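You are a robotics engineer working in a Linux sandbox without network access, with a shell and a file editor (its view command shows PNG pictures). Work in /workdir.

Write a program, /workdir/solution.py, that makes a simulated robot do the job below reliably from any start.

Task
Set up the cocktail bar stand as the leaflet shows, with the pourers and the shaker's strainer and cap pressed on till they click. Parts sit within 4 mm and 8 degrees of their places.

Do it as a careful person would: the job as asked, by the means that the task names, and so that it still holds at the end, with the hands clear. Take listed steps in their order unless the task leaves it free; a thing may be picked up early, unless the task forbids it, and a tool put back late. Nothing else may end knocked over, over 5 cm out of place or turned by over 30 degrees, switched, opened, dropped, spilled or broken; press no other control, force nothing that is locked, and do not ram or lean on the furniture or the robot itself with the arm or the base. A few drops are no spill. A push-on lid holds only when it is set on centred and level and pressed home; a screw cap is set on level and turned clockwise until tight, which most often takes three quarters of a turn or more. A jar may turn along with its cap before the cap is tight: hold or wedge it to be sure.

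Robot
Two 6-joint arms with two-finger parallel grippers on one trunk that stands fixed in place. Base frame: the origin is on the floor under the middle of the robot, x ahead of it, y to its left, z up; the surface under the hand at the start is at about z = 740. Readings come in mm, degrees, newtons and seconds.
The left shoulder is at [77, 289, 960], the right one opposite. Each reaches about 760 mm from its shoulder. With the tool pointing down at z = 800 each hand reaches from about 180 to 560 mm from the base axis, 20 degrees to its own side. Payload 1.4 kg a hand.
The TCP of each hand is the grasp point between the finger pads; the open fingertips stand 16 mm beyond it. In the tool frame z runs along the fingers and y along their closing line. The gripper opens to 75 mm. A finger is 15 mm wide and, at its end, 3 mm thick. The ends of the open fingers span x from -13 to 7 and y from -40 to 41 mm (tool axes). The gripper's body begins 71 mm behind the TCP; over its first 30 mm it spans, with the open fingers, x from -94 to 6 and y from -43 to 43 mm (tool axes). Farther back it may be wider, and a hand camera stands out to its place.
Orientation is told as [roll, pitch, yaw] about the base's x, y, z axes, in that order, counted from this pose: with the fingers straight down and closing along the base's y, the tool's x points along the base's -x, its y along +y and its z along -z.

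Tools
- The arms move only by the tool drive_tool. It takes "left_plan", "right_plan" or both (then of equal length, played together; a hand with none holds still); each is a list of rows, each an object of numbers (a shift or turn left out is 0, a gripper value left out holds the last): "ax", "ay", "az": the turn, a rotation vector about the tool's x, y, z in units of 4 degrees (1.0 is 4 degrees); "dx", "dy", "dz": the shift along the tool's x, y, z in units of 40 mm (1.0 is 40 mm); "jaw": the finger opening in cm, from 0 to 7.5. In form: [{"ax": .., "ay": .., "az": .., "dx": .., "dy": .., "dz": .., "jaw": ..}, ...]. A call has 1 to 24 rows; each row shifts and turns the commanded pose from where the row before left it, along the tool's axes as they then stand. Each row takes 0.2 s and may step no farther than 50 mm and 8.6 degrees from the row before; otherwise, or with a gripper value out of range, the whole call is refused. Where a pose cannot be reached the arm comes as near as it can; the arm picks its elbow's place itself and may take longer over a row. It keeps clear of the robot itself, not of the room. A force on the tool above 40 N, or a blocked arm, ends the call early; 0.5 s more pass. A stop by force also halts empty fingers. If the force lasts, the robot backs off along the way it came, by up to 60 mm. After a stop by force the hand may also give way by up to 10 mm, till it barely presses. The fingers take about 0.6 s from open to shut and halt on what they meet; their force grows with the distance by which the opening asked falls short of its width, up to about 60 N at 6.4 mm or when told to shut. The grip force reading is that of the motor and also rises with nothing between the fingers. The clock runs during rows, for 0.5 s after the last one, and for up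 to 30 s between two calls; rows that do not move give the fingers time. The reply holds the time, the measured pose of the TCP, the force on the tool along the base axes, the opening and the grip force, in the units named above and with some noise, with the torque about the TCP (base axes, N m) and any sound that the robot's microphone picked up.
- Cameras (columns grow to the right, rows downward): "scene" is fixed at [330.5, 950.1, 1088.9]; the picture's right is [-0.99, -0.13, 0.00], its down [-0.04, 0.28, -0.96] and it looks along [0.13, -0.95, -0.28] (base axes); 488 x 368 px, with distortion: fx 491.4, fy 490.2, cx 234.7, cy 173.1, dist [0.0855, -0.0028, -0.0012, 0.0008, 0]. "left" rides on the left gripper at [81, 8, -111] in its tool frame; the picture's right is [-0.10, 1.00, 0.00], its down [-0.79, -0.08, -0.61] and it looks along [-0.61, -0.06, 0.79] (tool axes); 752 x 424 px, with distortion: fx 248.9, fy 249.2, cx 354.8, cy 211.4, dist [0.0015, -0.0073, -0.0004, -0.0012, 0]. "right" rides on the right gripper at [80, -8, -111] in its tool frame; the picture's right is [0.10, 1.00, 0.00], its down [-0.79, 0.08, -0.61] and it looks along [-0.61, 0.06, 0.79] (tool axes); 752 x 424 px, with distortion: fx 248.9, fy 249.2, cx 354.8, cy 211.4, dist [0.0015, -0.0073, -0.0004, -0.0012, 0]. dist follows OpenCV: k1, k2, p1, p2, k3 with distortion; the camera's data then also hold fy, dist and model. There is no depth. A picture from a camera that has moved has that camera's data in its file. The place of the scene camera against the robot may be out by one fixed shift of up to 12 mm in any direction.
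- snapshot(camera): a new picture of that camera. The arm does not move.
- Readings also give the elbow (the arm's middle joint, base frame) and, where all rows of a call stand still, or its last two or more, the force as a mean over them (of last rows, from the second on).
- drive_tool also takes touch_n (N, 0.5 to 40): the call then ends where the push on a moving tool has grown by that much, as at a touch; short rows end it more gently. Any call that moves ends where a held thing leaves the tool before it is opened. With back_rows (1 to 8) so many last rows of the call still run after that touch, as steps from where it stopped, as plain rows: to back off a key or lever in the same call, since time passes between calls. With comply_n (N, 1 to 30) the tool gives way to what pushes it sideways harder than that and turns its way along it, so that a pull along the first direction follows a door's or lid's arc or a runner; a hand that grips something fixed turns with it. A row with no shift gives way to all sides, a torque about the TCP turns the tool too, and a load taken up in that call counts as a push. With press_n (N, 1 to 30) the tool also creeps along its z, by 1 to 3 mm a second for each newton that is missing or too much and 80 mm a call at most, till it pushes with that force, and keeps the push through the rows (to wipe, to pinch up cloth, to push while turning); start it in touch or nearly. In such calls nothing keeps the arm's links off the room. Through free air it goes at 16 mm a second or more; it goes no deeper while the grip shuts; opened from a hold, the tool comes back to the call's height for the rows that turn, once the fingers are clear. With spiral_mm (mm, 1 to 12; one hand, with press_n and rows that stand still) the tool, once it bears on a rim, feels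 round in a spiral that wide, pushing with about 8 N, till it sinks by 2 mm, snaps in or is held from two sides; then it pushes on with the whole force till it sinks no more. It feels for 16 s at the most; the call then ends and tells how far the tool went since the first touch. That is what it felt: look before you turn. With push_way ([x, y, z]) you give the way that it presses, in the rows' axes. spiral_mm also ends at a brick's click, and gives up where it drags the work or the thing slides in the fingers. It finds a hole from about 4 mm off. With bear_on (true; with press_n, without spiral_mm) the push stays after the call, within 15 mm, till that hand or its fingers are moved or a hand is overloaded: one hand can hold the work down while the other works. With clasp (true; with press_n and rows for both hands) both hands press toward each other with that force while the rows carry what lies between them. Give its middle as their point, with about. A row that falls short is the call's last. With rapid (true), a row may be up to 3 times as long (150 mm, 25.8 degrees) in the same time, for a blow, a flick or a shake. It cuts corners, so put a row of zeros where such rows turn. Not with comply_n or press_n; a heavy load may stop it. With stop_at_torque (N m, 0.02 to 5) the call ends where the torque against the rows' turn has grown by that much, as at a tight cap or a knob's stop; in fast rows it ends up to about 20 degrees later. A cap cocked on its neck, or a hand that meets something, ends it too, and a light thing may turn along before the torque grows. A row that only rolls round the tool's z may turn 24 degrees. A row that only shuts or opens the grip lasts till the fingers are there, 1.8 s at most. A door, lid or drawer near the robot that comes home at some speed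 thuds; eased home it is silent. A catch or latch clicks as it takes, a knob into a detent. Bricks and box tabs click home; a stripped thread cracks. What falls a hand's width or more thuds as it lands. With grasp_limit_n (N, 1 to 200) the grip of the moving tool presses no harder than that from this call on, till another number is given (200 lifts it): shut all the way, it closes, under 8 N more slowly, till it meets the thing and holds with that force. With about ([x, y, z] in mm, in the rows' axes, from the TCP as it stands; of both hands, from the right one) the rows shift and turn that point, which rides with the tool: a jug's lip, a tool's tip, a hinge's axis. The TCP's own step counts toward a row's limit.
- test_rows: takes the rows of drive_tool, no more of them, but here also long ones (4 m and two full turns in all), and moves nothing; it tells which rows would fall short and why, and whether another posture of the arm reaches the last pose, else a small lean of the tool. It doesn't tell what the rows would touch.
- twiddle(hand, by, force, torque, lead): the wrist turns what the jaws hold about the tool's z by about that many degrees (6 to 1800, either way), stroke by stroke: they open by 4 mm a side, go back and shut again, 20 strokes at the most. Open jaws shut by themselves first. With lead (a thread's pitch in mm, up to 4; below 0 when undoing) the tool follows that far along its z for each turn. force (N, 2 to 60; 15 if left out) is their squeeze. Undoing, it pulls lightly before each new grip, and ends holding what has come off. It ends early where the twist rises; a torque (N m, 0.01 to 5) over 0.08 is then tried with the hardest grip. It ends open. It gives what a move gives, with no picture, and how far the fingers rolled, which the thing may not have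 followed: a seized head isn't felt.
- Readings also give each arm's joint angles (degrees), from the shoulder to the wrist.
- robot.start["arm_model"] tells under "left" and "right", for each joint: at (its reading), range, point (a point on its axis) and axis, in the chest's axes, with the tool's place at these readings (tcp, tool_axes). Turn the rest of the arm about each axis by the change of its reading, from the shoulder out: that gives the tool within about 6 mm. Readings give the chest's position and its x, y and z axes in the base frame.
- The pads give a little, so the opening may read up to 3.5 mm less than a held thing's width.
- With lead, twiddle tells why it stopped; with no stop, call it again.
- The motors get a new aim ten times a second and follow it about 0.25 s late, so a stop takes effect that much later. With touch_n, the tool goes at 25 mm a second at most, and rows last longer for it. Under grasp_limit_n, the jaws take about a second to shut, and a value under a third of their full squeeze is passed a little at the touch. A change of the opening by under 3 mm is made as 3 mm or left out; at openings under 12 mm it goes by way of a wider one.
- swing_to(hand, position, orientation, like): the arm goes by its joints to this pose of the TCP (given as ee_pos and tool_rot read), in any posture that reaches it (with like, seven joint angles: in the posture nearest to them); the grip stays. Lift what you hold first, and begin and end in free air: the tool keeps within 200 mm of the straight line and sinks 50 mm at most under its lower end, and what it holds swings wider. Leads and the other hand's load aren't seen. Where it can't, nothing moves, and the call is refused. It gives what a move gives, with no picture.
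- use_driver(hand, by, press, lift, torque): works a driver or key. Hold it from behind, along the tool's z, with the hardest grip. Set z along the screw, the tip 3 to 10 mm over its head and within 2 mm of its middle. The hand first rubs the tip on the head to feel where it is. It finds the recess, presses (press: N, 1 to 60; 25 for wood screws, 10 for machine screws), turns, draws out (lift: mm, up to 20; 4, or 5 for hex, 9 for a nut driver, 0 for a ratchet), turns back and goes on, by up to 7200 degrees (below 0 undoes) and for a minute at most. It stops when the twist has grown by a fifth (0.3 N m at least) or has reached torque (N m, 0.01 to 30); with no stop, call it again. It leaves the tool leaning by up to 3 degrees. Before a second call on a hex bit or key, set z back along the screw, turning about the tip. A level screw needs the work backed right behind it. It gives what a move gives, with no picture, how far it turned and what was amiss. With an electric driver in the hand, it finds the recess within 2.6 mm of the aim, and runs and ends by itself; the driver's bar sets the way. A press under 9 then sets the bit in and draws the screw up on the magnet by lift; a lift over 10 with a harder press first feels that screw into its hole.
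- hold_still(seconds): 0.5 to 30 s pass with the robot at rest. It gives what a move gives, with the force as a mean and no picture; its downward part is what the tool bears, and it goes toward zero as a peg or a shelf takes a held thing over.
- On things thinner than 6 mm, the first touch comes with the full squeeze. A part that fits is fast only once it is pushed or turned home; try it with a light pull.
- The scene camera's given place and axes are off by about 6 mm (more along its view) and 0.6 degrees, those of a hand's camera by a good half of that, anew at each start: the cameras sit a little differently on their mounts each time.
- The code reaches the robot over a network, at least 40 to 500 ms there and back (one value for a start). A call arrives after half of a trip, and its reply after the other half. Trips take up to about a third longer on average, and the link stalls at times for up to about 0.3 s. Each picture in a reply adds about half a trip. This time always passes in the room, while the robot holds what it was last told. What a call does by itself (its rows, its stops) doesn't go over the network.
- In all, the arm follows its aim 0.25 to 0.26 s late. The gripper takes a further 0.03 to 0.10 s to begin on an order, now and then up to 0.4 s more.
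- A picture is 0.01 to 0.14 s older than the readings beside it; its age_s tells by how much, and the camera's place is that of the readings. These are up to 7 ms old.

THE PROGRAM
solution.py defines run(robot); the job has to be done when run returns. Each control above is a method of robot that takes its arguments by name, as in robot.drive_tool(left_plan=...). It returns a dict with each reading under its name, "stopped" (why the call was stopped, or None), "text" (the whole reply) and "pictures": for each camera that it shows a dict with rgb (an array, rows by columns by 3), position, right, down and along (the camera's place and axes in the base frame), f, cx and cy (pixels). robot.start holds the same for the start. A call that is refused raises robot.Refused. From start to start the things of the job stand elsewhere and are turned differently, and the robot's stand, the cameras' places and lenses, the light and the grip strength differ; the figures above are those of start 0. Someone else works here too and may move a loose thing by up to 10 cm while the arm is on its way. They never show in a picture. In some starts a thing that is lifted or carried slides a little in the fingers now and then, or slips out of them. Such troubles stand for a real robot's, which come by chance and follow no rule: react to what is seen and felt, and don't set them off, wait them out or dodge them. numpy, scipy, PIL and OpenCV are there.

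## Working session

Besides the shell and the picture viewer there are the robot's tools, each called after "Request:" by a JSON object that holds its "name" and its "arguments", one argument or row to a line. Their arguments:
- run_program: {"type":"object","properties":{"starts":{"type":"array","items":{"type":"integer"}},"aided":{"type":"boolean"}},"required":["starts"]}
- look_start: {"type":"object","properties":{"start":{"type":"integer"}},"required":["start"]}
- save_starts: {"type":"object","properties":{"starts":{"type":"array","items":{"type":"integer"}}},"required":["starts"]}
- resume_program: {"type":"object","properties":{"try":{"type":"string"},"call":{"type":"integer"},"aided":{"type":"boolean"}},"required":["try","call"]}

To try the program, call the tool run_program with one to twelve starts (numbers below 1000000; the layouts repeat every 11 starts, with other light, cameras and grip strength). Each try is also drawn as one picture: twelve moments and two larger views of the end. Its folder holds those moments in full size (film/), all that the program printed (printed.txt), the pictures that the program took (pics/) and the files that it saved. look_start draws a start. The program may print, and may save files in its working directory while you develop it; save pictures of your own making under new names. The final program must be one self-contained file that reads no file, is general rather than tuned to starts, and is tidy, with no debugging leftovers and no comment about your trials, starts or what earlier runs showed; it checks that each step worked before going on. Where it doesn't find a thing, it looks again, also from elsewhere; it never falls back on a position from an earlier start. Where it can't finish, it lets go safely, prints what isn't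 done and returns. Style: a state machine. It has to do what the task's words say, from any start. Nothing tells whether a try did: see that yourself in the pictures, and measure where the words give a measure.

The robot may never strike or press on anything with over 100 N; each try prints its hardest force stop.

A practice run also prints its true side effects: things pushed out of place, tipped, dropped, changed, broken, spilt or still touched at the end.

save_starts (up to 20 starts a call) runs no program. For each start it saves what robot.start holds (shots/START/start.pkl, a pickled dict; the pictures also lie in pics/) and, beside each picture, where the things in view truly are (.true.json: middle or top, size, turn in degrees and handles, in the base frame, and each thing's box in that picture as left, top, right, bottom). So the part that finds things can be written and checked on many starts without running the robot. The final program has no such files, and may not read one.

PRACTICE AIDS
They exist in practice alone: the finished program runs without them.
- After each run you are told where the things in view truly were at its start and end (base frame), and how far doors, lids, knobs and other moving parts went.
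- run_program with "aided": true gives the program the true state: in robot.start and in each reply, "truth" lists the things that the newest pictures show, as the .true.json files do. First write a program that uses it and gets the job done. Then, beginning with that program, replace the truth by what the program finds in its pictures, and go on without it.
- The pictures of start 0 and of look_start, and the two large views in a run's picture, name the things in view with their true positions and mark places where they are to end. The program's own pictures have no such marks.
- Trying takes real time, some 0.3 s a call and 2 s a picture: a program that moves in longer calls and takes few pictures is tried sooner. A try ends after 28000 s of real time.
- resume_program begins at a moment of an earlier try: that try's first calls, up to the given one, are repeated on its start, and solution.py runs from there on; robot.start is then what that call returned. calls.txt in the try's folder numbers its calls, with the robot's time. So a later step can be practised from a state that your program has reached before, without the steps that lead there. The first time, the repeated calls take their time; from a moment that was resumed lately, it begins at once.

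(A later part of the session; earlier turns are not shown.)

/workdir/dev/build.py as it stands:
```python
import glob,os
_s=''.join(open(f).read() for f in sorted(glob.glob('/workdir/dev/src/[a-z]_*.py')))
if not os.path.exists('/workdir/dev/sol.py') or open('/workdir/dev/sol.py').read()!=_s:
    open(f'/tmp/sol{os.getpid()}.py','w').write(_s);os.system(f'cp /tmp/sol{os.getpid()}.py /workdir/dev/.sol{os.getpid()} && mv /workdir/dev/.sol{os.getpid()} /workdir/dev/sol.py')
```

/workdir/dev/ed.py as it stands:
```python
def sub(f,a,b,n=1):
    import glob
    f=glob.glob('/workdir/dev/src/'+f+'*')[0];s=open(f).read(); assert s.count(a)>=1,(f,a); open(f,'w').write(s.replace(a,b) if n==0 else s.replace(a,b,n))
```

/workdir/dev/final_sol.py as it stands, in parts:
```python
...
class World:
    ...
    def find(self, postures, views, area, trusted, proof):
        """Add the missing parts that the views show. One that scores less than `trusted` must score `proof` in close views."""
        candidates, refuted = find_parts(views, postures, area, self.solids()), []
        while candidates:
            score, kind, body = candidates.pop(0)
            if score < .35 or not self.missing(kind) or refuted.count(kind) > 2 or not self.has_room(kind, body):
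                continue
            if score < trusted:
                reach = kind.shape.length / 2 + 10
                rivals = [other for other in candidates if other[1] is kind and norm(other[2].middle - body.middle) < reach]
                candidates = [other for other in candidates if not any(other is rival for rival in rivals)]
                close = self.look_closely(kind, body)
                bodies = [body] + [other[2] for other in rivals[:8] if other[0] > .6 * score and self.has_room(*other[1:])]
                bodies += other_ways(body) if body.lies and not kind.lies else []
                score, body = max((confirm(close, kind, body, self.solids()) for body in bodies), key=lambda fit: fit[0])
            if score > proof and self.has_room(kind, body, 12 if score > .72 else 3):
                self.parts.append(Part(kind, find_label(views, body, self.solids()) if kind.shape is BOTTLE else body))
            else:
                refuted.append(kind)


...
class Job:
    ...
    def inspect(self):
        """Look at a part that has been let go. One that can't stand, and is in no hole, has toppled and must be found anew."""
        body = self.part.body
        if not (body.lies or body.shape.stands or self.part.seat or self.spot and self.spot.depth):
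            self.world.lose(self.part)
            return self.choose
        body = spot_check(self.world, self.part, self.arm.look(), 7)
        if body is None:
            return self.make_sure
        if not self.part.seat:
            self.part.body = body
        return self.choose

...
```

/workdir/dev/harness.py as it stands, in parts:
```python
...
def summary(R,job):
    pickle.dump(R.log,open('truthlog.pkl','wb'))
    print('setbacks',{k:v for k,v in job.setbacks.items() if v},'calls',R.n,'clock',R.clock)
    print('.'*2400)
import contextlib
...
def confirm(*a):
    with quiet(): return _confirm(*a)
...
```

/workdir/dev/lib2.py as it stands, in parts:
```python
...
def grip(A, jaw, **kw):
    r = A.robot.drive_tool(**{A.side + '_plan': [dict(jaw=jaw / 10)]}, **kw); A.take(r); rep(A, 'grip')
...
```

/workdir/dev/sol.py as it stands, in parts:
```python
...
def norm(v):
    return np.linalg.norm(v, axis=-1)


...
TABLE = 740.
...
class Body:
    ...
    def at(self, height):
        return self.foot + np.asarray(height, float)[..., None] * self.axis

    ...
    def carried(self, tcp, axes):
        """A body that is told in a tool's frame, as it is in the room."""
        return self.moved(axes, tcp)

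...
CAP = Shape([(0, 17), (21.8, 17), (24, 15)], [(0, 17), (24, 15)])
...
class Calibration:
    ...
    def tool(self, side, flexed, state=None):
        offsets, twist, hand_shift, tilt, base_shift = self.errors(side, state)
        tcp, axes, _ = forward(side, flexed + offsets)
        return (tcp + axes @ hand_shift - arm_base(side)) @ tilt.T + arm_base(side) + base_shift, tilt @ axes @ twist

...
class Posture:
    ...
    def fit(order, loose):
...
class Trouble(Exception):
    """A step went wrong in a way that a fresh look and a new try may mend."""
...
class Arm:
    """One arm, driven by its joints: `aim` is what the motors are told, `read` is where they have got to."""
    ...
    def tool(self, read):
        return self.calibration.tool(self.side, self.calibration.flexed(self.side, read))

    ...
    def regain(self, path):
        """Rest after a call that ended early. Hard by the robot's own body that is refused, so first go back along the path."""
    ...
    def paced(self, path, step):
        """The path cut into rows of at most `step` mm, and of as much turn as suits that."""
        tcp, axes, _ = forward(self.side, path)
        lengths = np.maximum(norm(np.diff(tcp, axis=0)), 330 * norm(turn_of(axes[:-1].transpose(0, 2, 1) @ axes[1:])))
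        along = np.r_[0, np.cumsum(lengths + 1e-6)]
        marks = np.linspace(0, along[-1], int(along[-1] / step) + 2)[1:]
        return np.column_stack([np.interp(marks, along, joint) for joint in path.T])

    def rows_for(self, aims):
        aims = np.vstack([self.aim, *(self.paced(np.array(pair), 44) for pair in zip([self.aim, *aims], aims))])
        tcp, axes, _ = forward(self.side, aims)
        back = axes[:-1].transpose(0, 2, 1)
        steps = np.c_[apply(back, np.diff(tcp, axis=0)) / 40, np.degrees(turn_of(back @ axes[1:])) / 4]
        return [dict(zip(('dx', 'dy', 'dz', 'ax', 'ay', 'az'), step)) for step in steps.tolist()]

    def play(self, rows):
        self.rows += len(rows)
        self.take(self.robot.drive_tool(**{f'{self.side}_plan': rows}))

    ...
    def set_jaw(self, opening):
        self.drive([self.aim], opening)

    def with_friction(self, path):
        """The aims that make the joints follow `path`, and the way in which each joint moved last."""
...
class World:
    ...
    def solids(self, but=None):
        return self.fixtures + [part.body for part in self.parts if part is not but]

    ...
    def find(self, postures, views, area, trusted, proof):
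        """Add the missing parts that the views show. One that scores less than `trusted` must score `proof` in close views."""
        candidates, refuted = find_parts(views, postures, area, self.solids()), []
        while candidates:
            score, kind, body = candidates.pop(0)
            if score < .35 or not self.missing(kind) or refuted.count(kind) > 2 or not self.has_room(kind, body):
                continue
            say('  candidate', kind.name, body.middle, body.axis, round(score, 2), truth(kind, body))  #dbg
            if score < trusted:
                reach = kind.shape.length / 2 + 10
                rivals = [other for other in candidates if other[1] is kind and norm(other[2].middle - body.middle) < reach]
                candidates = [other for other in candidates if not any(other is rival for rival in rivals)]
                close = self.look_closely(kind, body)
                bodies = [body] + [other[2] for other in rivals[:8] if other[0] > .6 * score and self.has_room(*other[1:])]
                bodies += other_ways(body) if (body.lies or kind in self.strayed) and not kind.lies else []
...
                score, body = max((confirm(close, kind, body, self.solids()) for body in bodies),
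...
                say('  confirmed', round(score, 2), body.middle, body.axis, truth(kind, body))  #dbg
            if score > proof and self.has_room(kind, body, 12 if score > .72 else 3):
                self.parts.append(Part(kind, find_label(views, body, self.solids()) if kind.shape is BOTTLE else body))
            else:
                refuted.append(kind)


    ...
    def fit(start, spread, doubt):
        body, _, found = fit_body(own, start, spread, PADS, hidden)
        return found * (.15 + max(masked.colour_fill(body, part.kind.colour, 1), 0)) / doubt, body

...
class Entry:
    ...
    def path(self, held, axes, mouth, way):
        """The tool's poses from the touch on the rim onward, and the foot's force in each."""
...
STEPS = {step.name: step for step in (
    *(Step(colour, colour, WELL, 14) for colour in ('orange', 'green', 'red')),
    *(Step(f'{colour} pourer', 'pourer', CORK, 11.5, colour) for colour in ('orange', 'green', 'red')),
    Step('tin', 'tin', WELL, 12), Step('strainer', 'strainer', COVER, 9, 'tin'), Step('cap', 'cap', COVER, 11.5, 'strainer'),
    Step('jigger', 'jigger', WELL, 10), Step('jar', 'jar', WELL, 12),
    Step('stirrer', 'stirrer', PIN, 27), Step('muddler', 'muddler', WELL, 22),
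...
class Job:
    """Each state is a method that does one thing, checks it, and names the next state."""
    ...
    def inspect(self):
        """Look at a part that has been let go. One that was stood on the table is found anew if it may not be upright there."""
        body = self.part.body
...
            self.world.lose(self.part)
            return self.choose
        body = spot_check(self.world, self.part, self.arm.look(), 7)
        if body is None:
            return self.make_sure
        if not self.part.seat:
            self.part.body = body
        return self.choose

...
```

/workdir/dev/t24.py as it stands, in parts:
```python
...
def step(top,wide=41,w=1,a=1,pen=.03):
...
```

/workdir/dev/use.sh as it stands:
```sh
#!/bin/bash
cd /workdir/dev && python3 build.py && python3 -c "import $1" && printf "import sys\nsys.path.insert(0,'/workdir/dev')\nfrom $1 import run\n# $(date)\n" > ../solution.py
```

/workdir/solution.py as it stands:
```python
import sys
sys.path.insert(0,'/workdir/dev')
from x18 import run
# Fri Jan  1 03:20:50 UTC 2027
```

```bash
cd /workdir/dev; cat > /tmp/e4.py <<'E'
from ed import sub
sub('i', """                score, body = max((confirm(close, kind, body, self.solids()) for body in bodies), key=lambda fit: fit[0])
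""", """                # The cap's outline is much the same either way up, so on its head it has to fit clearly better.
                score, body = max((confirm(close, kind, body, self.solids()) for body in bodies),
                                  key=lambda fit: fit[0] * (.89 if fit[1].on_head else 1))
""")
sub('l', """        \"\"\"Look at a part that has been let go. One that can't stand, and is in no hole, has toppled and must be found anew.\"\"\"
        body = self.part.body
        if not (body.lies or body.shape.stands or self.part.seat or self.spot and self.spot.depth):
""", """        \"\"\"Look at a part that has been let go. One that was stood on the table is found anew if it may not be upright there.\"\"\"
        body = self.part.body
        unsure = not body.shape.stands or body.shape is CAP and self.part.kind in self.world.strayed
        if unsure and not (body.lies or self.part.seat or self.spot and self.spot.depth):
""")
E
./py /tmp/e4.py; cat > x18.py <<'E'
"""whole job; the fingers let go of about every other part in mid carry, to practise the recovery"""
from harness import *
import harness,x7,random
def run(robot):
    rnd=random.Random(int(robot.start['left_ee_pos'][0]*10+robot.start['right_ee_pos'][1]*100))
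    todo={k for k in STEPS if rnd.random()<(.35 if k.startswith('pick') else .6)};print('DROPS',sorted(todo))
    over0,follow0,note0=Job.go_over,Arm.follow,Job.note;now={};misses={}
    def go_over(job,*a):
        now['job']=job if job.step.name in todo else None
        try: return over0(job,*a)
        finally: now['job']=None
    def follow(arm,corners,step,jaw=None,free=True):
        job=now.get('job')
        if not job or step!=24: return follow0(arm,corners,step,jaw,free)
        now['job']=None;todo.discard(job.step.name);path=[]
        for start,end in zip([arm.read,*corners],corners):
            rows=arm.paced(start+np.linspace(0,1,20)[:,None]*(end-start),step);path+=[*rows[:-1],end+.25*(np.vstack([start,rows])[-2]-end),end]
        k=max(min(rnd.randint(3,12),len(path)-4),1);aims=arm.with_friction(np.array(path))[0][:k+3]
        rows=arm.rows_for(aims)[:24];rows[min(k,len(rows)-1)]['jaw']=min(arm.opening+12,75)/10
        b=job.grip.held.carried(*arm.tool(path[k]));print('DROP',job.step.name,'row',k,'at',b.middle,'height',round(b.at([0,b.shape.length])[:,2].min()-TABLE))
        arm.play(rows);arm.regain(np.vstack([arm.aim,aims]));arm.set_jaw(0);raise Trouble('dropped on purpose')
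    def note(job,e):
        if 'not found' in str(e) and job.step:
            misses[job.step.name]=misses.get(job.step.name,0)+1
            if misses[job.step.name]>=2: job.setbacks[job.step.name]=job.PATIENCE;job.world.lost.clear()
        return note0(job,e)
    Job.go_over,Arm.follow,Job.note=go_over,follow,note
    keep0=sol.keep;sol.keep=lambda v,tag,**k: keep0(v,tag,**k) if tag.startswith('search') else None
    x7.run(robot,cap=3200)
E
sed -i "s/print('.'\*2400)/print('.'*2400)/" harness.py; ./use.sh x18; df -h /workdir | tail -1; du -sh ../runs
```

```text
/dev/vda        252G  4.9G   77G   6% /
3.1G	../runs
```

Request:
{"name": "run_program", "arguments": {
  "starts": [300,301,302,303,304,305],
  "aided": true
}}

```text
start 300: the program ran to its end; ended at 3995 s after 2217 calls; force stops 0; side effects: none; picture: runs/059_start300/film.png
truly, at the start (base frame, mm): orange bitters bottle middle [393.0, 351.0, 787.0], turned 3.0 degrees; green bitters bottle middle [200.0, 181.0, 787.0], turned -129.0 degrees; red bitters bottle middle [560.0, 339.0, 787.0], turned -73.0 degrees; olive pick middle [445.0, -367.0, 789.0], turned -100.0 degrees; olive pick middle [437.0, -410.0, 789.0], turned -100.0 degrees; olive pick middle [524.0, -226.0, 789.0], turned -100.0 degrees; olive pick middle [514.0, -271.0, 789.0], turned -100.0 degrees; steel stirrer middle [507.0, -332.0, 819.0], turned -100.0 degrees; wooden muddler middle [493.0, -398.0, 815.0], turned -100.0 degrees; olive jar middle [287.0, -44.0, 774.0], turned -32.0 degrees; steel jigger middle [392.0, 291.0, 765.0], turned -176.0 degrees; shaker tin middle [244.0, -221.0, 790.0], turned -120.0 degrees; brass pourer middle [619.0, -443.0, 750.0], turned -124.0 degrees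; brass pourer middle [557.0, -98.0, 750.0], turned -24.0 degrees; brass pourer middle [327.0, -151.0, 750.0], turned 180.0 degrees; shaker strainer middle [649.0, -310.0, 762.0], turned 164.0 degrees
truly, at the end (base frame, mm): orange bitters bottle middle [486.0, 122.0, 803.0], turned -88.0 degrees; green bitters bottle middle [485.0, 58.0, 803.0], turned -93.0 degrees; red bitters bottle middle [486.0, -7.0, 803.0], turned -89.0 degrees; olive pick middle [411.0, 35.0, 791.0], turned -47.0 degrees; olive pick middle [411.0, 138.0, 791.0], turned -59.0 degrees; olive pick middle [412.0, 104.0, 791.0], turned -114.0 degrees; olive pick middle [408.0, 68.0, 791.0], turned -30.0 degrees; steel stirrer middle [408.0, -79.0, 820.0], turned -51.0 degrees; wooden muddler middle [487.0, -60.0, 819.0], turned -23.0 degrees; olive jar middle [411.0, -24.0, 792.0], turned -82.0 degrees; steel jigger middle [408.0, -127.0, 785.0], turned 162.0 degrees; shaker tin middle [484.0, -120.0, 808.0], turned 136.0 degrees; brass pourer middle [486.0, -7.0, 861.0], turned 132.0 degrees; brass pourer middle [485.0, 58.0, 861.0], turned -111.0 degrees; brass pourer middle [486.0, 122.0, 861.0], turned -39.0 degrees; shaker strainer middle [484.0, -120.0, 871.0], turned 134.0 degrees
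ap': 1, 'stirrer': 1, 'muddler': 1, 'pick 1': 1, 'pick 2': 1, 'pick 4': 1} calls 2217 clock 3994.9
.............................................................................................................................................................................................................................................................................................................................................................................................................................................................................................................................................................................................................................................................................................................................................................................................................................................................................................................................................................................................................................................................................................................................................................................................................................................................................................................................................................................................................................................................................................................................................................................................................................................................................................................................................................................................................................................................................................................................................................................................................................................................................................................................................................................................................................................................................................................................................................................................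...................................................................................................

start 301: the program ran to its end; ended at 3959 s after 1954 calls; force stops 0; side effects: bar pourer1 on the floor; picture: runs/059_start301/film.png
truly, at the start (base frame, mm): orange bitters bottle middle [427.0, 520.0, 787.0], turned -104.0 degrees; green bitters bottle middle [507.0, 527.0, 787.0], turned 113.0 degrees; red bitters bottle middle [405.0, 371.0, 787.0], turned 85.0 degrees; olive pick middle [462.0, -247.0, 789.0], turned -93.0 degrees; olive pick middle [460.0, -291.0, 789.0], turned -93.0 degrees; olive pick middle [523.0, -98.0, 789.0], turned -93.0 degrees; olive pick middle [519.0, -143.0, 789.0], turned -93.0 degrees; steel stirrer middle [519.0, -205.0, 819.0], turned -93.0 degrees; wooden muddler middle [514.0, -272.0, 815.0], turned -93.0 degrees; olive jar middle [325.0, 481.0, 774.0], turned -80.0 degrees; steel jigger middle [536.0, 354.0, 765.0], turned 171.0 degrees; shaker tin middle [204.0, -236.0, 790.0], turned 161.0 degrees; brass pourer middle [606.0, 120.0, 750.0], turned 52.0 degrees; brass pourer middle [308.0, 95.0, 750.0], turned -106.0 degrees; brass pourer middle [385.0, -39.0, 750.0], turned 66.0 degrees; shaker strainer middle [600.0, -115.0, 762.0], turned -104.0 degrees
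truly, at the end (base frame, mm): orange bitters bottle middle [486.0, 271.0, 803.0], turned -91.0 degrees; green bitters bottle middle [485.0, 207.0, 803.0], turned -90.0 degrees; red bitters bottle middle [485.0, 144.0, 803.0], turned -92.0 degrees; olive pick middle [411.0, 219.0, 791.0], turned -51.0 degrees; olive pick middle [410.0, 253.0, 791.0], turned -33.0 degrees; olive pick middle [410.0, 185.0, 791.0], turned -125.0 degrees; olive pick middle [411.0, 286.0, 791.0], turned -46.0 degrees; steel stirrer middle [413.0, 75.0, 819.0], turned -81.0 degrees; wooden muddler middle [488.0, 90.0, 819.0], turned -108.0 degrees; olive jar middle [411.0, 126.0, 792.0], turned -122.0 degrees; steel jigger middle [407.0, 24.0, 785.0], turned 152.0 degrees; shaker tin middle [484.0, 29.0, 808.0], turned -158.0 degrees; brass pourer middle [485.0, 207.0, 861.0], turned -125.0 degrees; brass pourer middle [486.0, 271.0, 861.0], turned 110.0 degrees; shaker strainer middle [484.0, 29.0, 871.0], turned 32.0 degrees; shaker cap middle [484.0, 29.0, 893.0], turned 115.0 degrees
, 'cap': 1, 'jar': 1, 'muddler': 1, 'pick 1': 1, 'pick 2': 1, 'pick 4': 1} calls 1954 clock 3958.8
..............................................................................................................................................................................................................................................................................................................................................................................................................................................................................................................................................................................................................................................................................................................................................................................................................................................................................................................................................................................................................................................................................................................................................................................................................................................................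..................................................................................................................................................................................................................................................................................................................................................................................................................................................................................................................................................................................................................................................................................................................................................................................................................................................................................................................................................................................................................................................................................................................................................................................................................................

start 302: the program ran to its end; ended at 3759 s after 2026 calls; force stops 0; side effects: none; picture: runs/059_start302/film.png
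truly, at the start (base frame, mm): orange bitters bottle middle [570.0, 417.0, 787.0], turned 128.0 degrees; green bitters bottle middle [617.0, 310.0, 787.0], turned -66.0 degrees; red bitters bottle middle [245.0, 432.0, 787.0], turned -77.0 degrees; olive pick middle [540.0, -225.0, 789.0], turned -88.0 degrees; olive pick middle [541.0, -269.0, 789.0], turned -88.0 degrees; olive pick middle [590.0, -71.0, 789.0], turned -88.0 degrees; olive pick middle [589.0, -117.0, 789.0], turned -88.0 degrees; steel stirrer middle [594.0, -179.0, 819.0], turned -88.0 degrees; wooden muddler middle [594.0, -246.0, 815.0], turned -88.0 degrees; olive jar middle [352.0, 392.0, 774.0], turned -126.0 degrees; steel jigger middle [341.0, 123.0, 765.0], turned 110.0 degrees; shaker tin middle [336.0, 29.0, 790.0], turned -84.0 degrees; brass pourer middle [452.0, -334.0, 750.0], turned -156.0 degrees; brass pourer middle [496.0, -228.0, 750.0], turned 179.0 degrees; brass pourer middle [501.0, -54.0, 750.0], turned 48.0 degrees; shaker strainer middle [378.0, -61.0, 762.0], turned -4.0 degrees
truly, at the end (base frame, mm): orange bitters bottle middle [536.0, 272.0, 803.0], turned -89.0 degrees; green bitters bottle middle [536.0, 208.0, 803.0], turned -91.0 degrees; red bitters bottle middle [535.0, 144.0, 803.0], turned -90.0 degrees; olive pick middle [459.0, 252.0, 791.0], turned -49.0 degrees; olive pick middle [462.0, 220.0, 791.0], turned 120.0 degrees; olive pick middle [461.0, 286.0, 791.0], turned -58.0 degrees; olive pick middle [461.0, 186.0, 791.0], turned 154.0 degrees; steel stirrer middle [459.0, 73.0, 820.0], turned 79.0 degrees; wooden muddler middle [538.0, 90.0, 819.0], turned -69.0 degrees; olive jar middle [461.0, 126.0, 792.0], turned -138.0 degrees; steel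 jigger middle [458.0, 25.0, 785.0], turned 150.0 degrees; shaker tin middle [534.0, 30.0, 808.0], turned -54.0 degrees; brass pourer middle [536.0, 272.0, 861.0], turned 150.0 degrees; brass pourer middle [536.0, 208.0, 861.0], turned -14.0 degrees; brass pourer middle [535.0, 144.0, 861.0], turned -123.0 degrees; shaker strainer middle [534.0, 30.0, 871.0], turned 174.0 degrees
1, 'red pourer': 1, 'strainer': 1, 'stirrer': 2, 'pick 2': 1, 'pick 3': 1} calls 2026 clock 3759.1
..............................................................................................................................................................................................................................................................................................................................................................................................................................................................................................................................................................................................................................................................................................................................................................................................................................................................................................................................................................................................................................................................................................................................................................................................................................................................................................................................................................................................................................................................................................................................................................................................................................................................................................................................................................................................................................................................................................................................................................................................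..................................................................................................................................................................................................................................................................................................................................................................................................................................................................................................

start 303: the program ran to its end; ended at 4296 s after 2388 calls; force stops 0; side effects: none; picture: runs/059_start303/film.png
truly, at the start (base frame, mm): orange bitters bottle middle [416.0, 266.0, 787.0], turned 174.0 degrees; green bitters bottle middle [720.0, 388.0, 787.0], turned -112.0 degrees; red bitters bottle middle [473.0, 367.0, 787.0], turned 150.0 degrees; olive pick middle [528.0, -338.0, 789.0], turned -81.0 degrees; olive pick middle [535.0, -381.0, 789.0], turned -81.0 degrees; olive pick middle [558.0, -179.0, 789.0], turned -81.0 degrees; olive pick middle [562.0, -225.0, 789.0], turned -81.0 degrees; steel stirrer middle [576.0, -285.0, 819.0], turned -81.0 degrees; wooden muddler middle [584.0, -352.0, 815.0], turned -81.0 degrees; olive jar middle [429.0, 548.0, 774.0], turned 95.0 degrees; steel jigger middle [580.0, 309.0, 765.0], turned 160.0 degrees; shaker tin middle [290.0, -429.0, 790.0], turned 140.0 degrees; brass pourer middle [631.0, -46.0, 750.0], turned -174.0 degrees; brass pourer middle [663.0, -291.0, 750.0], turned 13.0 degrees; brass pourer middle [344.0, -313.0, 750.0], turned 140.0 degrees; shaker strainer middle [417.0, -173.0, 762.0], turned -179.0 degrees
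truly, at the end (base frame, mm): orange bitters bottle middle [535.0, 172.0, 803.0], turned -87.0 degrees; green bitters bottle middle [536.0, 107.0, 803.0], turned -89.0 degrees; red bitters bottle middle [535.0, 44.0, 803.0], turned -88.0 degrees; olive pick middle [458.0, 118.0, 791.0], turned 102.0 degrees; olive pick middle [460.0, 153.0, 791.0], turned 4.0 degrees; olive pick middle [663.0, -54.0, 745.0], turned 105.0 degrees; olive pick middle [461.0, 187.0, 791.0], turned -40.0 degrees; steel stirrer middle [463.0, -26.0, 819.0], turned 146.0 degrees; wooden muddler middle [537.0, -10.0, 819.0], turned 4.0 degrees; olive jar middle [461.0, 25.0, 792.0], turned -166.0 degrees; steel jigger middle [458.0, -77.0, 785.0], turned -87.0 degrees; shaker tin middle [534.0, -70.0, 808.0], turned -150.0 degrees; brass pourer middle [536.0, 107.0, 861.0], turned 164.0 degrees; brass pourer middle [535.0, 44.0, 861.0], turned -97.0 degrees; brass pourer middle [535.0, 172.0, 861.0], turned 106.0 degrees; shaker strainer middle [534.0, -70.0, 871.0], turned 171.0 degrees
ar': 2, 'stirrer': 1, 'muddler': 1, 'pick 2': 1, 'pick 3': 1, 'pick 4': 9} calls 2388 clock 4296.4
...............................................................................................................................................................................................................................................................................................................................................................................................................................................................................................................................................................................................................................................................................................................................................................................................................................................................................................................................................................................................................................................................................................................................................................................................................................................................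.................................................................................................................................................................................................................................................................................................................................................................................................................................................................................................................................................................................................................................................................................................................................................................................................................................................................................................................................................................................................................................................................................................................................................................................................................................

start 304: the program ran to its end; ended at 3374 s after 1826 calls; force stops 0; side effects: none; picture: runs/059_start304/film.png
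truly, at the start (base frame, mm): orange bitters bottle middle [357.0, -38.0, 787.0], turned 77.0 degrees; green bitters bottle middle [454.0, 409.0, 787.0], turned -166.0 degrees; red bitters bottle middle [493.0, 290.0, 787.0], turned 93.0 degrees; olive pick middle [579.0, -303.0, 789.0], turned -95.0 degrees; olive pick middle [575.0, -347.0, 789.0], turned -95.0 degrees; olive pick middle [646.0, -156.0, 789.0], turned -95.0 degrees; olive pick middle [639.0, -201.0, 789.0], turned -95.0 degrees; steel stirrer middle [638.0, -264.0, 819.0], turned -95.0 degrees; wooden muddler middle [630.0, -330.0, 815.0], turned -95.0 degrees; olive jar middle [300.0, 66.0, 774.0], turned -106.0 degrees; steel jigger middle [316.0, 365.0, 765.0], turned -80.0 degrees; shaker tin middle [638.0, 0.0, 790.0], turned -155.0 degrees; brass pourer middle [380.0, -357.0, 750.0], turned -73.0 degrees; brass pourer middle [657.0, -378.0, 750.0], turned 39.0 degrees; brass pourer middle [463.0, -415.0, 750.0], turned 110.0 degrees; shaker strainer middle [366.0, -191.0, 762.0], turned 172.0 degrees
truly, at the end (base frame, mm): orange bitters bottle middle [535.0, 172.0, 803.0], turned -89.0 degrees; green bitters bottle middle [537.0, 108.0, 803.0], turned -89.0 degrees; red bitters bottle middle [536.0, 43.0, 803.0], turned -90.0 degrees; olive pick middle [459.0, 153.0, 791.0], turned -47.0 degrees; olive pick middle [461.0, 188.0, 791.0], turned -42.0 degrees; olive pick middle [462.0, 86.0, 791.0], turned -74.0 degrees; olive pick middle [461.0, 119.0, 791.0], turned -63.0 degrees; steel stirrer middle [462.0, -31.0, 819.0], turned 87.0 degrees; wooden muddler middle [538.0, -10.0, 819.0], turned -63.0 degrees; olive jar middle [461.0, 27.0, 792.0], turned -55.0 degrees; steel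 jigger middle [459.0, -77.0, 785.0], turned -147.0 degrees; shaker tin middle [534.0, -70.0, 808.0], turned -87.0 degrees; brass pourer middle [535.0, 172.0, 861.0], turned 29.0 degrees; brass pourer middle [756.0, -545.0, 750.0], turned 124.0 degrees; brass pourer middle [537.0, 108.0, 861.0], turned -174.0 degrees; shaker strainer middle [534.0, -70.0, 871.0], turned 162.0 degrees
d pourer': 9, 'tin': 2, 'cap': 1, 'jigger': 1, 'stirrer': 1, 'muddler': 1} calls 1826 clock 3374.1
..........................................................................................................................................................................................................................................................................................................................................................................................................................................................................................................................................................................................................................................................................................................................................................................................................................................................................................................................................................................................................................................................................................................................................................................................................................................................................................................................................................................................................................................................................................................................................................................................................................................................................................................................................................................................................................................................................................................................................................................................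......................................................................................................................................................................................................................................................................................................................................................................................................................................................................................................

start 305: the program ran to its end; ended at 4214 s after 2089 calls; force stops 0; side effects: none; picture: runs/059_start305/film.png
truly, at the start (base frame, mm): orange bitters bottle middle [317.0, 124.0, 787.0], turned -2.0 degrees; green bitters bottle middle [340.0, 333.0, 787.0], turned 10.0 degrees; red bitters bottle middle [671.0, 410.0, 787.0], turned 82.0 degrees; olive pick middle [507.0, -285.0, 789.0], turned -98.0 degrees; olive pick middle [502.0, -329.0, 789.0], turned -98.0 degrees; olive pick middle [582.0, -142.0, 789.0], turned -98.0 degrees; olive pick middle [573.0, -187.0, 789.0], turned -98.0 degrees; steel stirrer middle [568.0, -249.0, 819.0], turned -98.0 degrees; wooden muddler middle [557.0, -315.0, 815.0], turned -98.0 degrees; olive jar middle [346.0, 524.0, 774.0], turned 11.0 degrees; steel jigger middle [487.0, 485.0, 765.0], turned -28.0 degrees; shaker tin middle [650.0, 128.0, 790.0], turned -110.0 degrees; brass pourer middle [389.0, -45.0, 750.0], turned 61.0 degrees; brass pourer middle [650.0, 41.0, 750.0], turned 48.0 degrees; shaker strainer middle [423.0, -369.0, 762.0], turned -125.0 degrees; shaker cap middle [262.0, -219.0, 752.0], turned 136.0 degrees
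truly, at the end (base frame, mm): orange bitters bottle middle [532.0, 222.0, 803.0], turned -90.0 degrees; green bitters bottle middle [533.0, 159.0, 803.0], turned -89.0 degrees; red bitters bottle middle [534.0, 95.0, 803.0], turned -89.0 degrees; olive pick middle [458.0, 169.0, 791.0], turned -125.0 degrees; olive pick middle [454.0, 234.0, 791.0], turned -51.0 degrees; olive pick middle [458.0, 135.0, 791.0], turned -180.0 degrees; olive pick middle [458.0, 203.0, 791.0], turned -48.0 degrees; steel stirrer middle [462.0, 25.0, 819.0], turned -86.0 degrees; wooden muddler middle [536.0, 41.0, 819.0], turned -81.0 degrees; olive jar middle [459.0, 76.0, 792.0], turned -8.0 degrees; steel jigger middle [458.0, -27.0, 785.0], turned 50.0 degrees; shaker tin middle [605.0, 121.0, 783.0], turned -104.0 degrees; brass pourer middle [532.0, 222.0, 861.0], turned 141.0 degrees; brass pourer middle [534.0, 95.0, 861.0], turned 173.0 degrees; brass pourer middle [533.0, 159.0, 861.0], turned 170.0 degrees; shaker strainer middle [423.0, -367.0, 762.0], turned -125.0 degrees
tin': 9, 'jigger': 2, 'muddler': 2, 'pick 2': 1, 'pick 3': 2, 'pick 4': 1} calls 2089 clock 4214.1
............................................................................................................................................................................................................................................................................................................................................................................................................................................................................................................................................................................................................................................................................................................................................................................................................................................................................................................................................................................................................................................................................................................................................................................................................................................................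....................................................................................................................................................................................................................................................................................................................................................................................................................................................................................................................................................................................................................................................................................................................................................................................................................................................................................................................................................................................................................................................................................................................................................................................................................................
```

```bash
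cd /workdir; cat > dev/drops.py <<'E'
import re,sys,glob,numpy as np
def vec(s): return np.array([float(x) for x in s.split()])
for f in sorted(glob.glob(f'/workdir/runs/{sys.argv[1]}*/printed.txt')):
    L=open(f).read().split('\n');print('==',f.split('/')[-2],[l for l in L if l.startswith(('Not done','The stand is'))])
    for i,l in enumerate(L):
        m=re.match(r'DROP (.*) row (\d+) at \[(.*)\] height (-?\d+)',l)
        if not m: continue
        nm,p=m[1],vec(m[3]);tr=[];found=None
        for l2 in L[i+2:]:
            if l2.startswith('DROP'): break
            m2=re.match(r'(.*) cost ([\d.]+|inf) (\w+) axis .* at \[(.*)\]',l2)
            if m2 and m2[1]==nm and found is None: found=vec(m2[4]);cost=m2[2]
            if l2.startswith('TROUBLE '+nm) and 'purpose' not in l2: tr.append(l2.split(': ',1)[1][:28])
        print(f'  {nm:14s} r{m[2]:2s} h{m[4]:4s}',p[:2].round(),'->',None if found is None else (found.round().astype(int).tolist(),int(np.linalg.norm((found-p)[:2])),'c'+cost),tr or '')
E
python3 dev/drops.py 059
```

```text
== 059_start300 ['The stand is set up.']
  orange         r4  h87   [382. 381.] -> ([332, 327, 756], 73, 'c16.8') 
  red            r8  h129  [543. 310.] -> ([445, 364, 757], 111, 'c32.3') 
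  orange pourer  r4  h119  [ 359. -109.] -> ([330, -99, 749], 30, 'c27.9') ['the part does not go in']
  red pourer     r5  h141  [ 607. -412.] -> ([581, -329, 747], 87, 'c26.0') 
  cap            r7  h147  [ 407. -387.] -> ([401, -412, 755], 25, 'c24.3') 
  stirrer        r6  h127  [ 470. -271.] -> ([534, -162, 773], 126, 'c37.4') 
  muddler        r3  h112  [ 533. -430.] -> ([630, -463, 750], 102, 'c33.4') 
  pick 1         r9  h212  [ 496. -363.] -> ([442, -414, 789], 74, 'c3.2') 
  pick 2         r4  h139  [ 462. -276.] -> ([532, -231, 789], 83, 'c3.8') 
  pick 4         r9  h156  [ 434. -249.] -> ([420, -199, 760], 52, 'c32.1') 
== 059_start301 ['Not done: red pourer']
  orange         r3  h62   [433. 508.] -> ([454, 400, 757], 109, 'c22.2') 
  green          r12 h109  [491. 425.] -> ([413, 480, 756], 95, 'c21.8') 
  orange pourer  r8  h113  [332.  94.] -> ([382, -36, 750], 139, 'c20.0') 
  green pourer   r10 h114  [347. 125.] -> ([603, 124, 749], 256, 'c35.3') 
  tin            r4  h121  [ 234. -230.] -> ([370, -214, 763], 137, 'c18.9') 
  strainer       r4  h118  [ 624. -145.] -> ([600, -149, 759], 23, 'c36.7') 
  cap            r8  h118  [ 412. -261.] -> ([406, -252, 753], 11, 'c7.7') 
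  jar            r8  h123  [404. 406.] -> ([438, 485, 763], 85, 'c19.2') 
  muddler        r8  h173  [ 607. -234.] -> ([545, -270, 767], 71, 'c23.9') 
  pick 1         r6  h162  [ 545. -102.] -> ([512, -140, 789], 50, 'c4.3') 
  pick 2         r9  h194  [ 495. -263.] -> ([231, -386, 747], 291, 'c5.3') 
== 059_start302 ['The stand is set up.']
  orange         r9  h68   [555. 361.] -> ([484, 377, 758], 73, 'c21.4') 
  green          r5  h119  [674. 297.] -> ([621, 376, 758], 94, 'c34.1') 
  green pourer   r8  h52   [ 436. -255.] -> ([386, -234, 747], 54, 'c24.4') 
  strainer       r9  h183  [442. -49.] -> ([427, -82, 762], 35, 'c42.1') 
  stirrer        r9  h207  [ 534. -118.] -> ([448, -153, 758], 92, 'c9.5') ['the part is not where it was']
  pick 2         r6  h196  [ 560. -124.] -> ([525, -242, 789], 123, 'c16.4') 
  pick 3         r8  h212  [ 550. -180.] -> ([478, -191, 758], 73, 'c31.4') 
== 059_start303 ['Not done: pick 4']
  green          r6  h150  [678. 346.] -> ([596, 354, 757], 81, 'c34.2') 
  red pourer     r11 h268  [ 675. -367.] -> ([757, -368, 748], 82, 'c82.8') ['stopped in row 7 (right hand']
  cap            r10 h160  [ 444. -141.] -> ([386, -165, 750], 63, 'c17.0') 
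  jigger         r7  h153  [582. 309.] -> ([713, 342, 761], 135, 'c13.1') 
  jar            r11 h147  [509. 391.] -> ([423, 400, 760], 86, 'c18.9') ['stopped in row 5 (left hand)']
  stirrer        r7  h136  [ 487. -245.] -> ([404, -234, 746], 83, 'c13.5') 
  muddler        r6  h108  [ 622. -269.] -> ([723, -294, 748], 103, 'c43.4') 
  pick 2         r12 h201  [560. -43.] -> ([537, -376, 789], 333, 'c5.7') 
  pick 3         r7  h175  [ 504. -266.] -> ([496, -282, 764], 17, 'c31.3') 
== 059_start304 ['Not done: red pourer']
  green          r12 h150  [466. 312.] -> ([384, 303, 756], 83, 'c31.1') 
  red            r5  h99   [418. 249.] -> ([527, 252, 758], 109, 'c21.3') 
  orange pourer  r7  h136  [ 424. -318.] -> ([404, -289, 750], 35, 'c16.4') 
  green pourer   r3  h97   [ 431. -397.] -> ([393, -292, 748], 111, 'c18.0') 
  red pourer     r6  h139  [ 566. -384.] -> ([754, -549, 748], 249, 'cinf') ['no arm can take the part', 'no arm can take the part', 'no arm can take the part', 'no arm can take the part', 'no arm can take the part', 'no arm can take the part', 'no arm can take the part', 'no arm can take the part']
  tin            r5  h142  [617.   4.] -> ([594, 118, 774], 116, 'c67.7') ['stopped in row 4 (left hand)']
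  cap            r6  h108  [ 458. -433.] -> ([489, -450, 752], 35, 'c6.8') 
  jigger         r12 h173  [383. 274.] -> ([241, 221, 756], 151, 'c2.6') 
  stirrer        r6  h118  [ 577. -196.] -> ([499, -233, 756], 87, 'c33.2') 
  muddler        r6  h167  [ 570. -352.] -> ([672, -424, 751], 125, 'c27.9') 
== 059_start305 ['Not done: tin, strainer, cap']
  orange         r8  h118  [352. 110.] -> ([345, 165, 757], 55, 'c3.8') 
  green          r9  h104  [379. 326.] -> ([288, 335, 757], 92, 'c31.1') 
  orange pourer  r12 h134  [339. -34.] -> ([326, 8, 748], 43, 'c16.4') 
  tin            r3  h94   [628. 106.] -> ([655, 47, 763], 65, 'c12.7') ['the part is not where it was', 'the hand has met something', 'the part is not where it was', 'the part is not where it was', 'the part is lost', 'the part was not found']
  jigger         r3  h95   [503. 484.] -> ([501, 489, 756], 5, 'c18.9') ['stopped in row 15 (left hand']
  muddler        r9  h135  [ 613. -186.] -> ([524, -206, 772], 90, 'c24.7') ['stopped in row 4 (right hand']
  pick 2         r7  h178  [ 512. -253.] -> ([570, -190, 790], 84, 'c6.3') 
  pick 3         r8  h211  [ 555. -155.] -> ([452, -239, 744], 132, 'c37.6') ['the part is not where it was']
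  pick 4         r7  h86   [ 439. -117.] -> ([456, -192, 743], 77, 'c17.9') 
```

```bash
cd /workdir; awk '/^DROP tin/{f=1} /^jigger cost/{f=0} f' runs/059_start305/printed.txt | grep -v "lag\|\] choose\|\] recover" | cut -c1-150 | head -70
```

```text
DROP tin row 3 at [628.5 106.  884. ] height 94
TROUBLE tin: dropped on purpose
[831 1691s] after_slip
[834 1696s] search
  candidate tin [495.8 197.2 819.8] [0. 0. 1.] 0.48 T[95, -76, -27] z[736.0, 850.0] tilt39 yaw-106.0
  confirmed 0.51 [484.  144.3 819.2] [ 0.  0. -1.] T[107, -23, -26] z[736.0, 850.0] tilt39 yaw-106.0
  candidate tin [678.8  33.2 789.8] [0. 0. 1.] 0.45 T[-88, 88, 3] z[736.0, 850.0] tilt39 yaw-106.0
  confirmed 0.93 [655.1  46.6 762.6] [-0.  1.  0.] T[-64, 74, 30] z[736.0, 850.0] tilt39 yaw-106.0
[859 1757s] plan
tin cost 12.7 left axis [-0.8 -0.  -0.6] at [655.1  46.6 762.6]
[859 1757s] approach
    sight none 162 [22.3  0.7]
TROUBLE tin: the part is not where it was
[867 1778s] make_sure
  make sure 0.5 [-0.5 -2.3 -6.6] T[-65, 77, 37] z[736.0, 850.0] tilt39 yaw-105.0
[877 1804s] plan
tin cost 16.4 left axis [-0.9 -0.  -0.4] at [654.7  44.2 756. ]
[877 1804s] approach
TROUBLE tin: the hand has met something
[889 1840s] make_sure
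  make sure 0.43 [ 2.6 -8.   4.3] T[-67, 83, 32] z[736.0, 848.0] tilt41 yaw-99.0
[897 1853s] plan
tin cost 10.2 left axis [-0.8 -0.  -0.6] at [657.3  36.2 760.3]
[897 1853s] approach
    sight none 170 [16.8  2.3]
TROUBLE tin: the part is not where it was
[906 1869s] make_sure
  make sure 0.53 [-7.5  6.5 -7. ] T[-60, 75, 39] z[736.0, 848.0] tilt41 yaw-101.0
[917 1894s] plan
tin cost 36.4 left axis [ 0.6 -0.  -0.8] at [649.8  42.7 753.3]
[917 1894s] approach
    sight [16.3  3.   0.2] [-0.4 -0.2 13.6] 0.01 T[-77, 74, 37] z[736.0, 846.0] tilt44 yaw-99.0
TROUBLE tin: the part is not where it was
[926 1926s] make_sure
  make sure 0.34 [-21.8 -17.6  12. ] T[-38, 93, 27] z[736.0, 848.0] tilt42 yaw-99.0
TROUBLE tin: the part is lost
[934 1945s] search
  candidate tin [587.8  84.3 795.8] [-0.3  1.   0. ] 0.5 T[2, 34, -4] z[736.0, 848.0] tilt42 yaw-99.0
  confirmed 0.6 [566.2  43.9 812.2] [ 0.1  1.  -0.1] T[24, 74, -20] z[736.0, 848.0] tilt42 yaw-99.0
  candidate tin [579.8 169.7 819.8] [0. 0. 1.] 0.37 T[10, -52, -28] z[736.0, 848.0] tilt42 yaw-99.0
  confirmed 0 [579.8 169.7 819.8] [0. 0. 1.] T[10, -52, -28] z[736.0, 848.0] tilt42 yaw-99.0
  candidate tin [580.5 169.4 819.8] [-0. -0. -1.] 0.37 T[9, -51, -28] z[736.0, 848.0] tilt42 yaw-99.0
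  confirmed 0 [580.5 169.4 819.8] [-0. -0. -1.] T[9, -51, -28] z[736.0, 848.0] tilt42 yaw-99.0
[1018 2154s] plan
TROUBLE tin: the part was not found
[1018 2154s] search
  candidate tin [146.5 260.9 765.8] [0.3 1.  0. ] 0.47 T[443, -143, 26] z[736.0, 848.0] tilt42 yaw-99.0
  confirmed 0.33 [175.8 276.7 774.8] [-0.   1.  -0.1] T[414, -159, 17] z[736.0, 848.0] tilt42 yaw-99.0
[1056 2230s] plan
```

```bash
cd /workdir; awk '/^DROP pick 2/{f=1} f' runs/059_start303/printed.txt | grep "DROP\|candidate\|confirmed\|search\|TROUBLE" | cut -c1-150 | head -50
```

```text
DROP pick 2 row 12 at [559.9 -43.3 986.1] height 201
TROUBLE pick 2: dropped on purpose
[1750 2978s] search
  candidate pick [515.4 136.  774.6] [-0.  -1.   0.1] 1.42 T[-54, 51, 16] z[745.0, 837.0] tilt4 yaw-40.0
  confirmed 0.32 [513.2 143.6 773.6] [ 0.1 -1.   0.1] T[-52, 43, 17] z[745.0, 837.0] tilt4 yaw-40.0
  candidate pick [450.4  86.4 774.6] [0.2 1.  0.1] 1.11 T[11, 101, 16] z[745.0, 837.0] tilt4 yaw-40.0
  confirmed 0.75 [446.8  67.6 770.6] [-0.2 -1.   0.1] T[14, 119, 20] z[745.0, 837.0] tilt4 yaw-40.0
DROP pick 3 row 7 at [ 504.5 -266.   960.4] height 175
TROUBLE pick 3: dropped on purpose
[1836 3146s] search
  candidate pick [ 495.9 -282.   759.6] [-0.8 -0.5 -0.4] 3.57 T[-2, -5, 4] z[735.0, 793.0] tilt117 yaw-69.0
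  confirmed 1.92 [ 496.2 -281.7  763.8] [-0.7 -0.5 -0.5] T[-2, -5, 0] z[735.0, 793.0] tilt117 yaw-69.0
TROUBLE pick 4: the fingers did not close on the part
TROUBLE pick 4: the fingers did not close on the part
TROUBLE pick 4: the fingers did not close on the part
TROUBLE pick 4: the part is not where it was
TROUBLE pick 4: the part is lost
[2165 3746s] search
  candidate pick [451.2  89.1 774.6] [0.2 1.  0.1] 1.24 T[7, 29, 16] z[745.0, 837.0] tilt4 yaw102.0
  confirmed 0.78 [446.1  67.6 773.3] [-0.1 -1.   0.1] T[12, 50, 18] z[745.0, 837.0] tilt4 yaw102.0
TROUBLE pick 4: the fingers did not close on the part
TROUBLE pick 4: the part is lost
[2208 3860s] search
  candidate pick [514.7 133.2 774.6] [-0.  -1.   0.1] 1.21 T[-55, 20, 16] z[745.0, 837.0] tilt4 yaw4.0
  confirmed 0.53 [516.8 148.3 773. ] [ 0.1 -1.   0. ] T[-57, 5, 18] z[745.0, 837.0] tilt4 yaw4.0
  candidate pick [445.7 -10.4 774.6] [-0.2  1.   0.1] 1.1 T[12, 128, 16] z[745.0, 837.0] tilt4 yaw102.0
  confirmed 0.66 [438.1  -7.4 774.2] [0.1 1.  0.1] T[20, 125, 17] z[745.0, 837.0] tilt4 yaw102.0
  candidate pick [454.2 127.  774.6] [0.1 1.  0.1] 0.89 T[4, -9, 16] z[745.0, 837.0] tilt4 yaw102.0
  confirmed 0 [454.2 127.  774.6] [0.1 1.  0.1] T[4, -9, 16] z[745.0, 837.0] tilt4 yaw102.0
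  candidate pick [665.  -61.5 744.6] [1.  0.  0.1] 1.88 T[0, -7, 0] z[733.0, 757.0] tilt86 yaw-87.0
  confirmed 1.39 [661.8 -65.2 744. ] [1.  0.1 0. ] T[3, -3, 1] z[733.0, 757.0] tilt86 yaw-87.0
TROUBLE pick 4: the fingers did not close on the part
TROUBLE pick 4: no arm can take the part
```

```bash
cd /workdir; ls; ls dev; du -sh runs; df -h /workdir | tail -1; wc -l dev/src/*.py
```

```text
dev
pics
runs
shots
solution.py
start0
v
__pycache__
ag.py
ba.py
ba_007_start4.pkl
build.py
cal.pkl
crop.py
drops.py
du.py
dv.py
e1.py
e2.py
e3.py
e4.py
e5.py
e6.py
ed.py
final.py
final_sol.py
final_v1.py
fitarm.py
fitstand.py
harness.py
ih.py
kin0.py
lg.sh
lib0.py
lib1.py
lib2.py
lint.py
m.py
mkcal.py
mock.py
mont.py
mw.py
ov.py
p3.py
pk.py
pl.py
pool.py
pool2.py
pv.py
py
sheet.py
sn.py
sol.py
src
src_bak1
src_bak10
src_bak11
src_bak2
src_bak3
src_bak4
src_bak5
src_bak6
src_bak7
src_bak8
src_bak9
st.py
st_007_start4.pkl
sw.py
t.py
t1.py
t2.py
t3.py
t30.py
t4.py
t40.py
t41.py
t5.py
tl.py
tr.py
truecam.py
use.sh
x1.py
x10.py
x11.py
x15.py
x16.py
x17.py
x18.py
x2.py
x3.py
x4.py
x5.py
x6.py
x7.py
x8.py
x9.py
6.0G	runs
/dev/vda        252G  7.7G   74G  10% /
   123 dev/src/a_kin.py
   294 dev/src/b_shapes.py
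   174 dev/src/c_view.py
   164 dev/src/d_calib.py
   269 dev/src/e_find.py
   263 dev/src/f_move.py
    68 dev/src/g_room.py
   212 dev/src/h_plan.py
   275 dev/src/i_world.py
   147 dev/src/j_handle.py
   163 dev/src/k_job.py
   529 dev/src/l_machine.py
  2681 total
```

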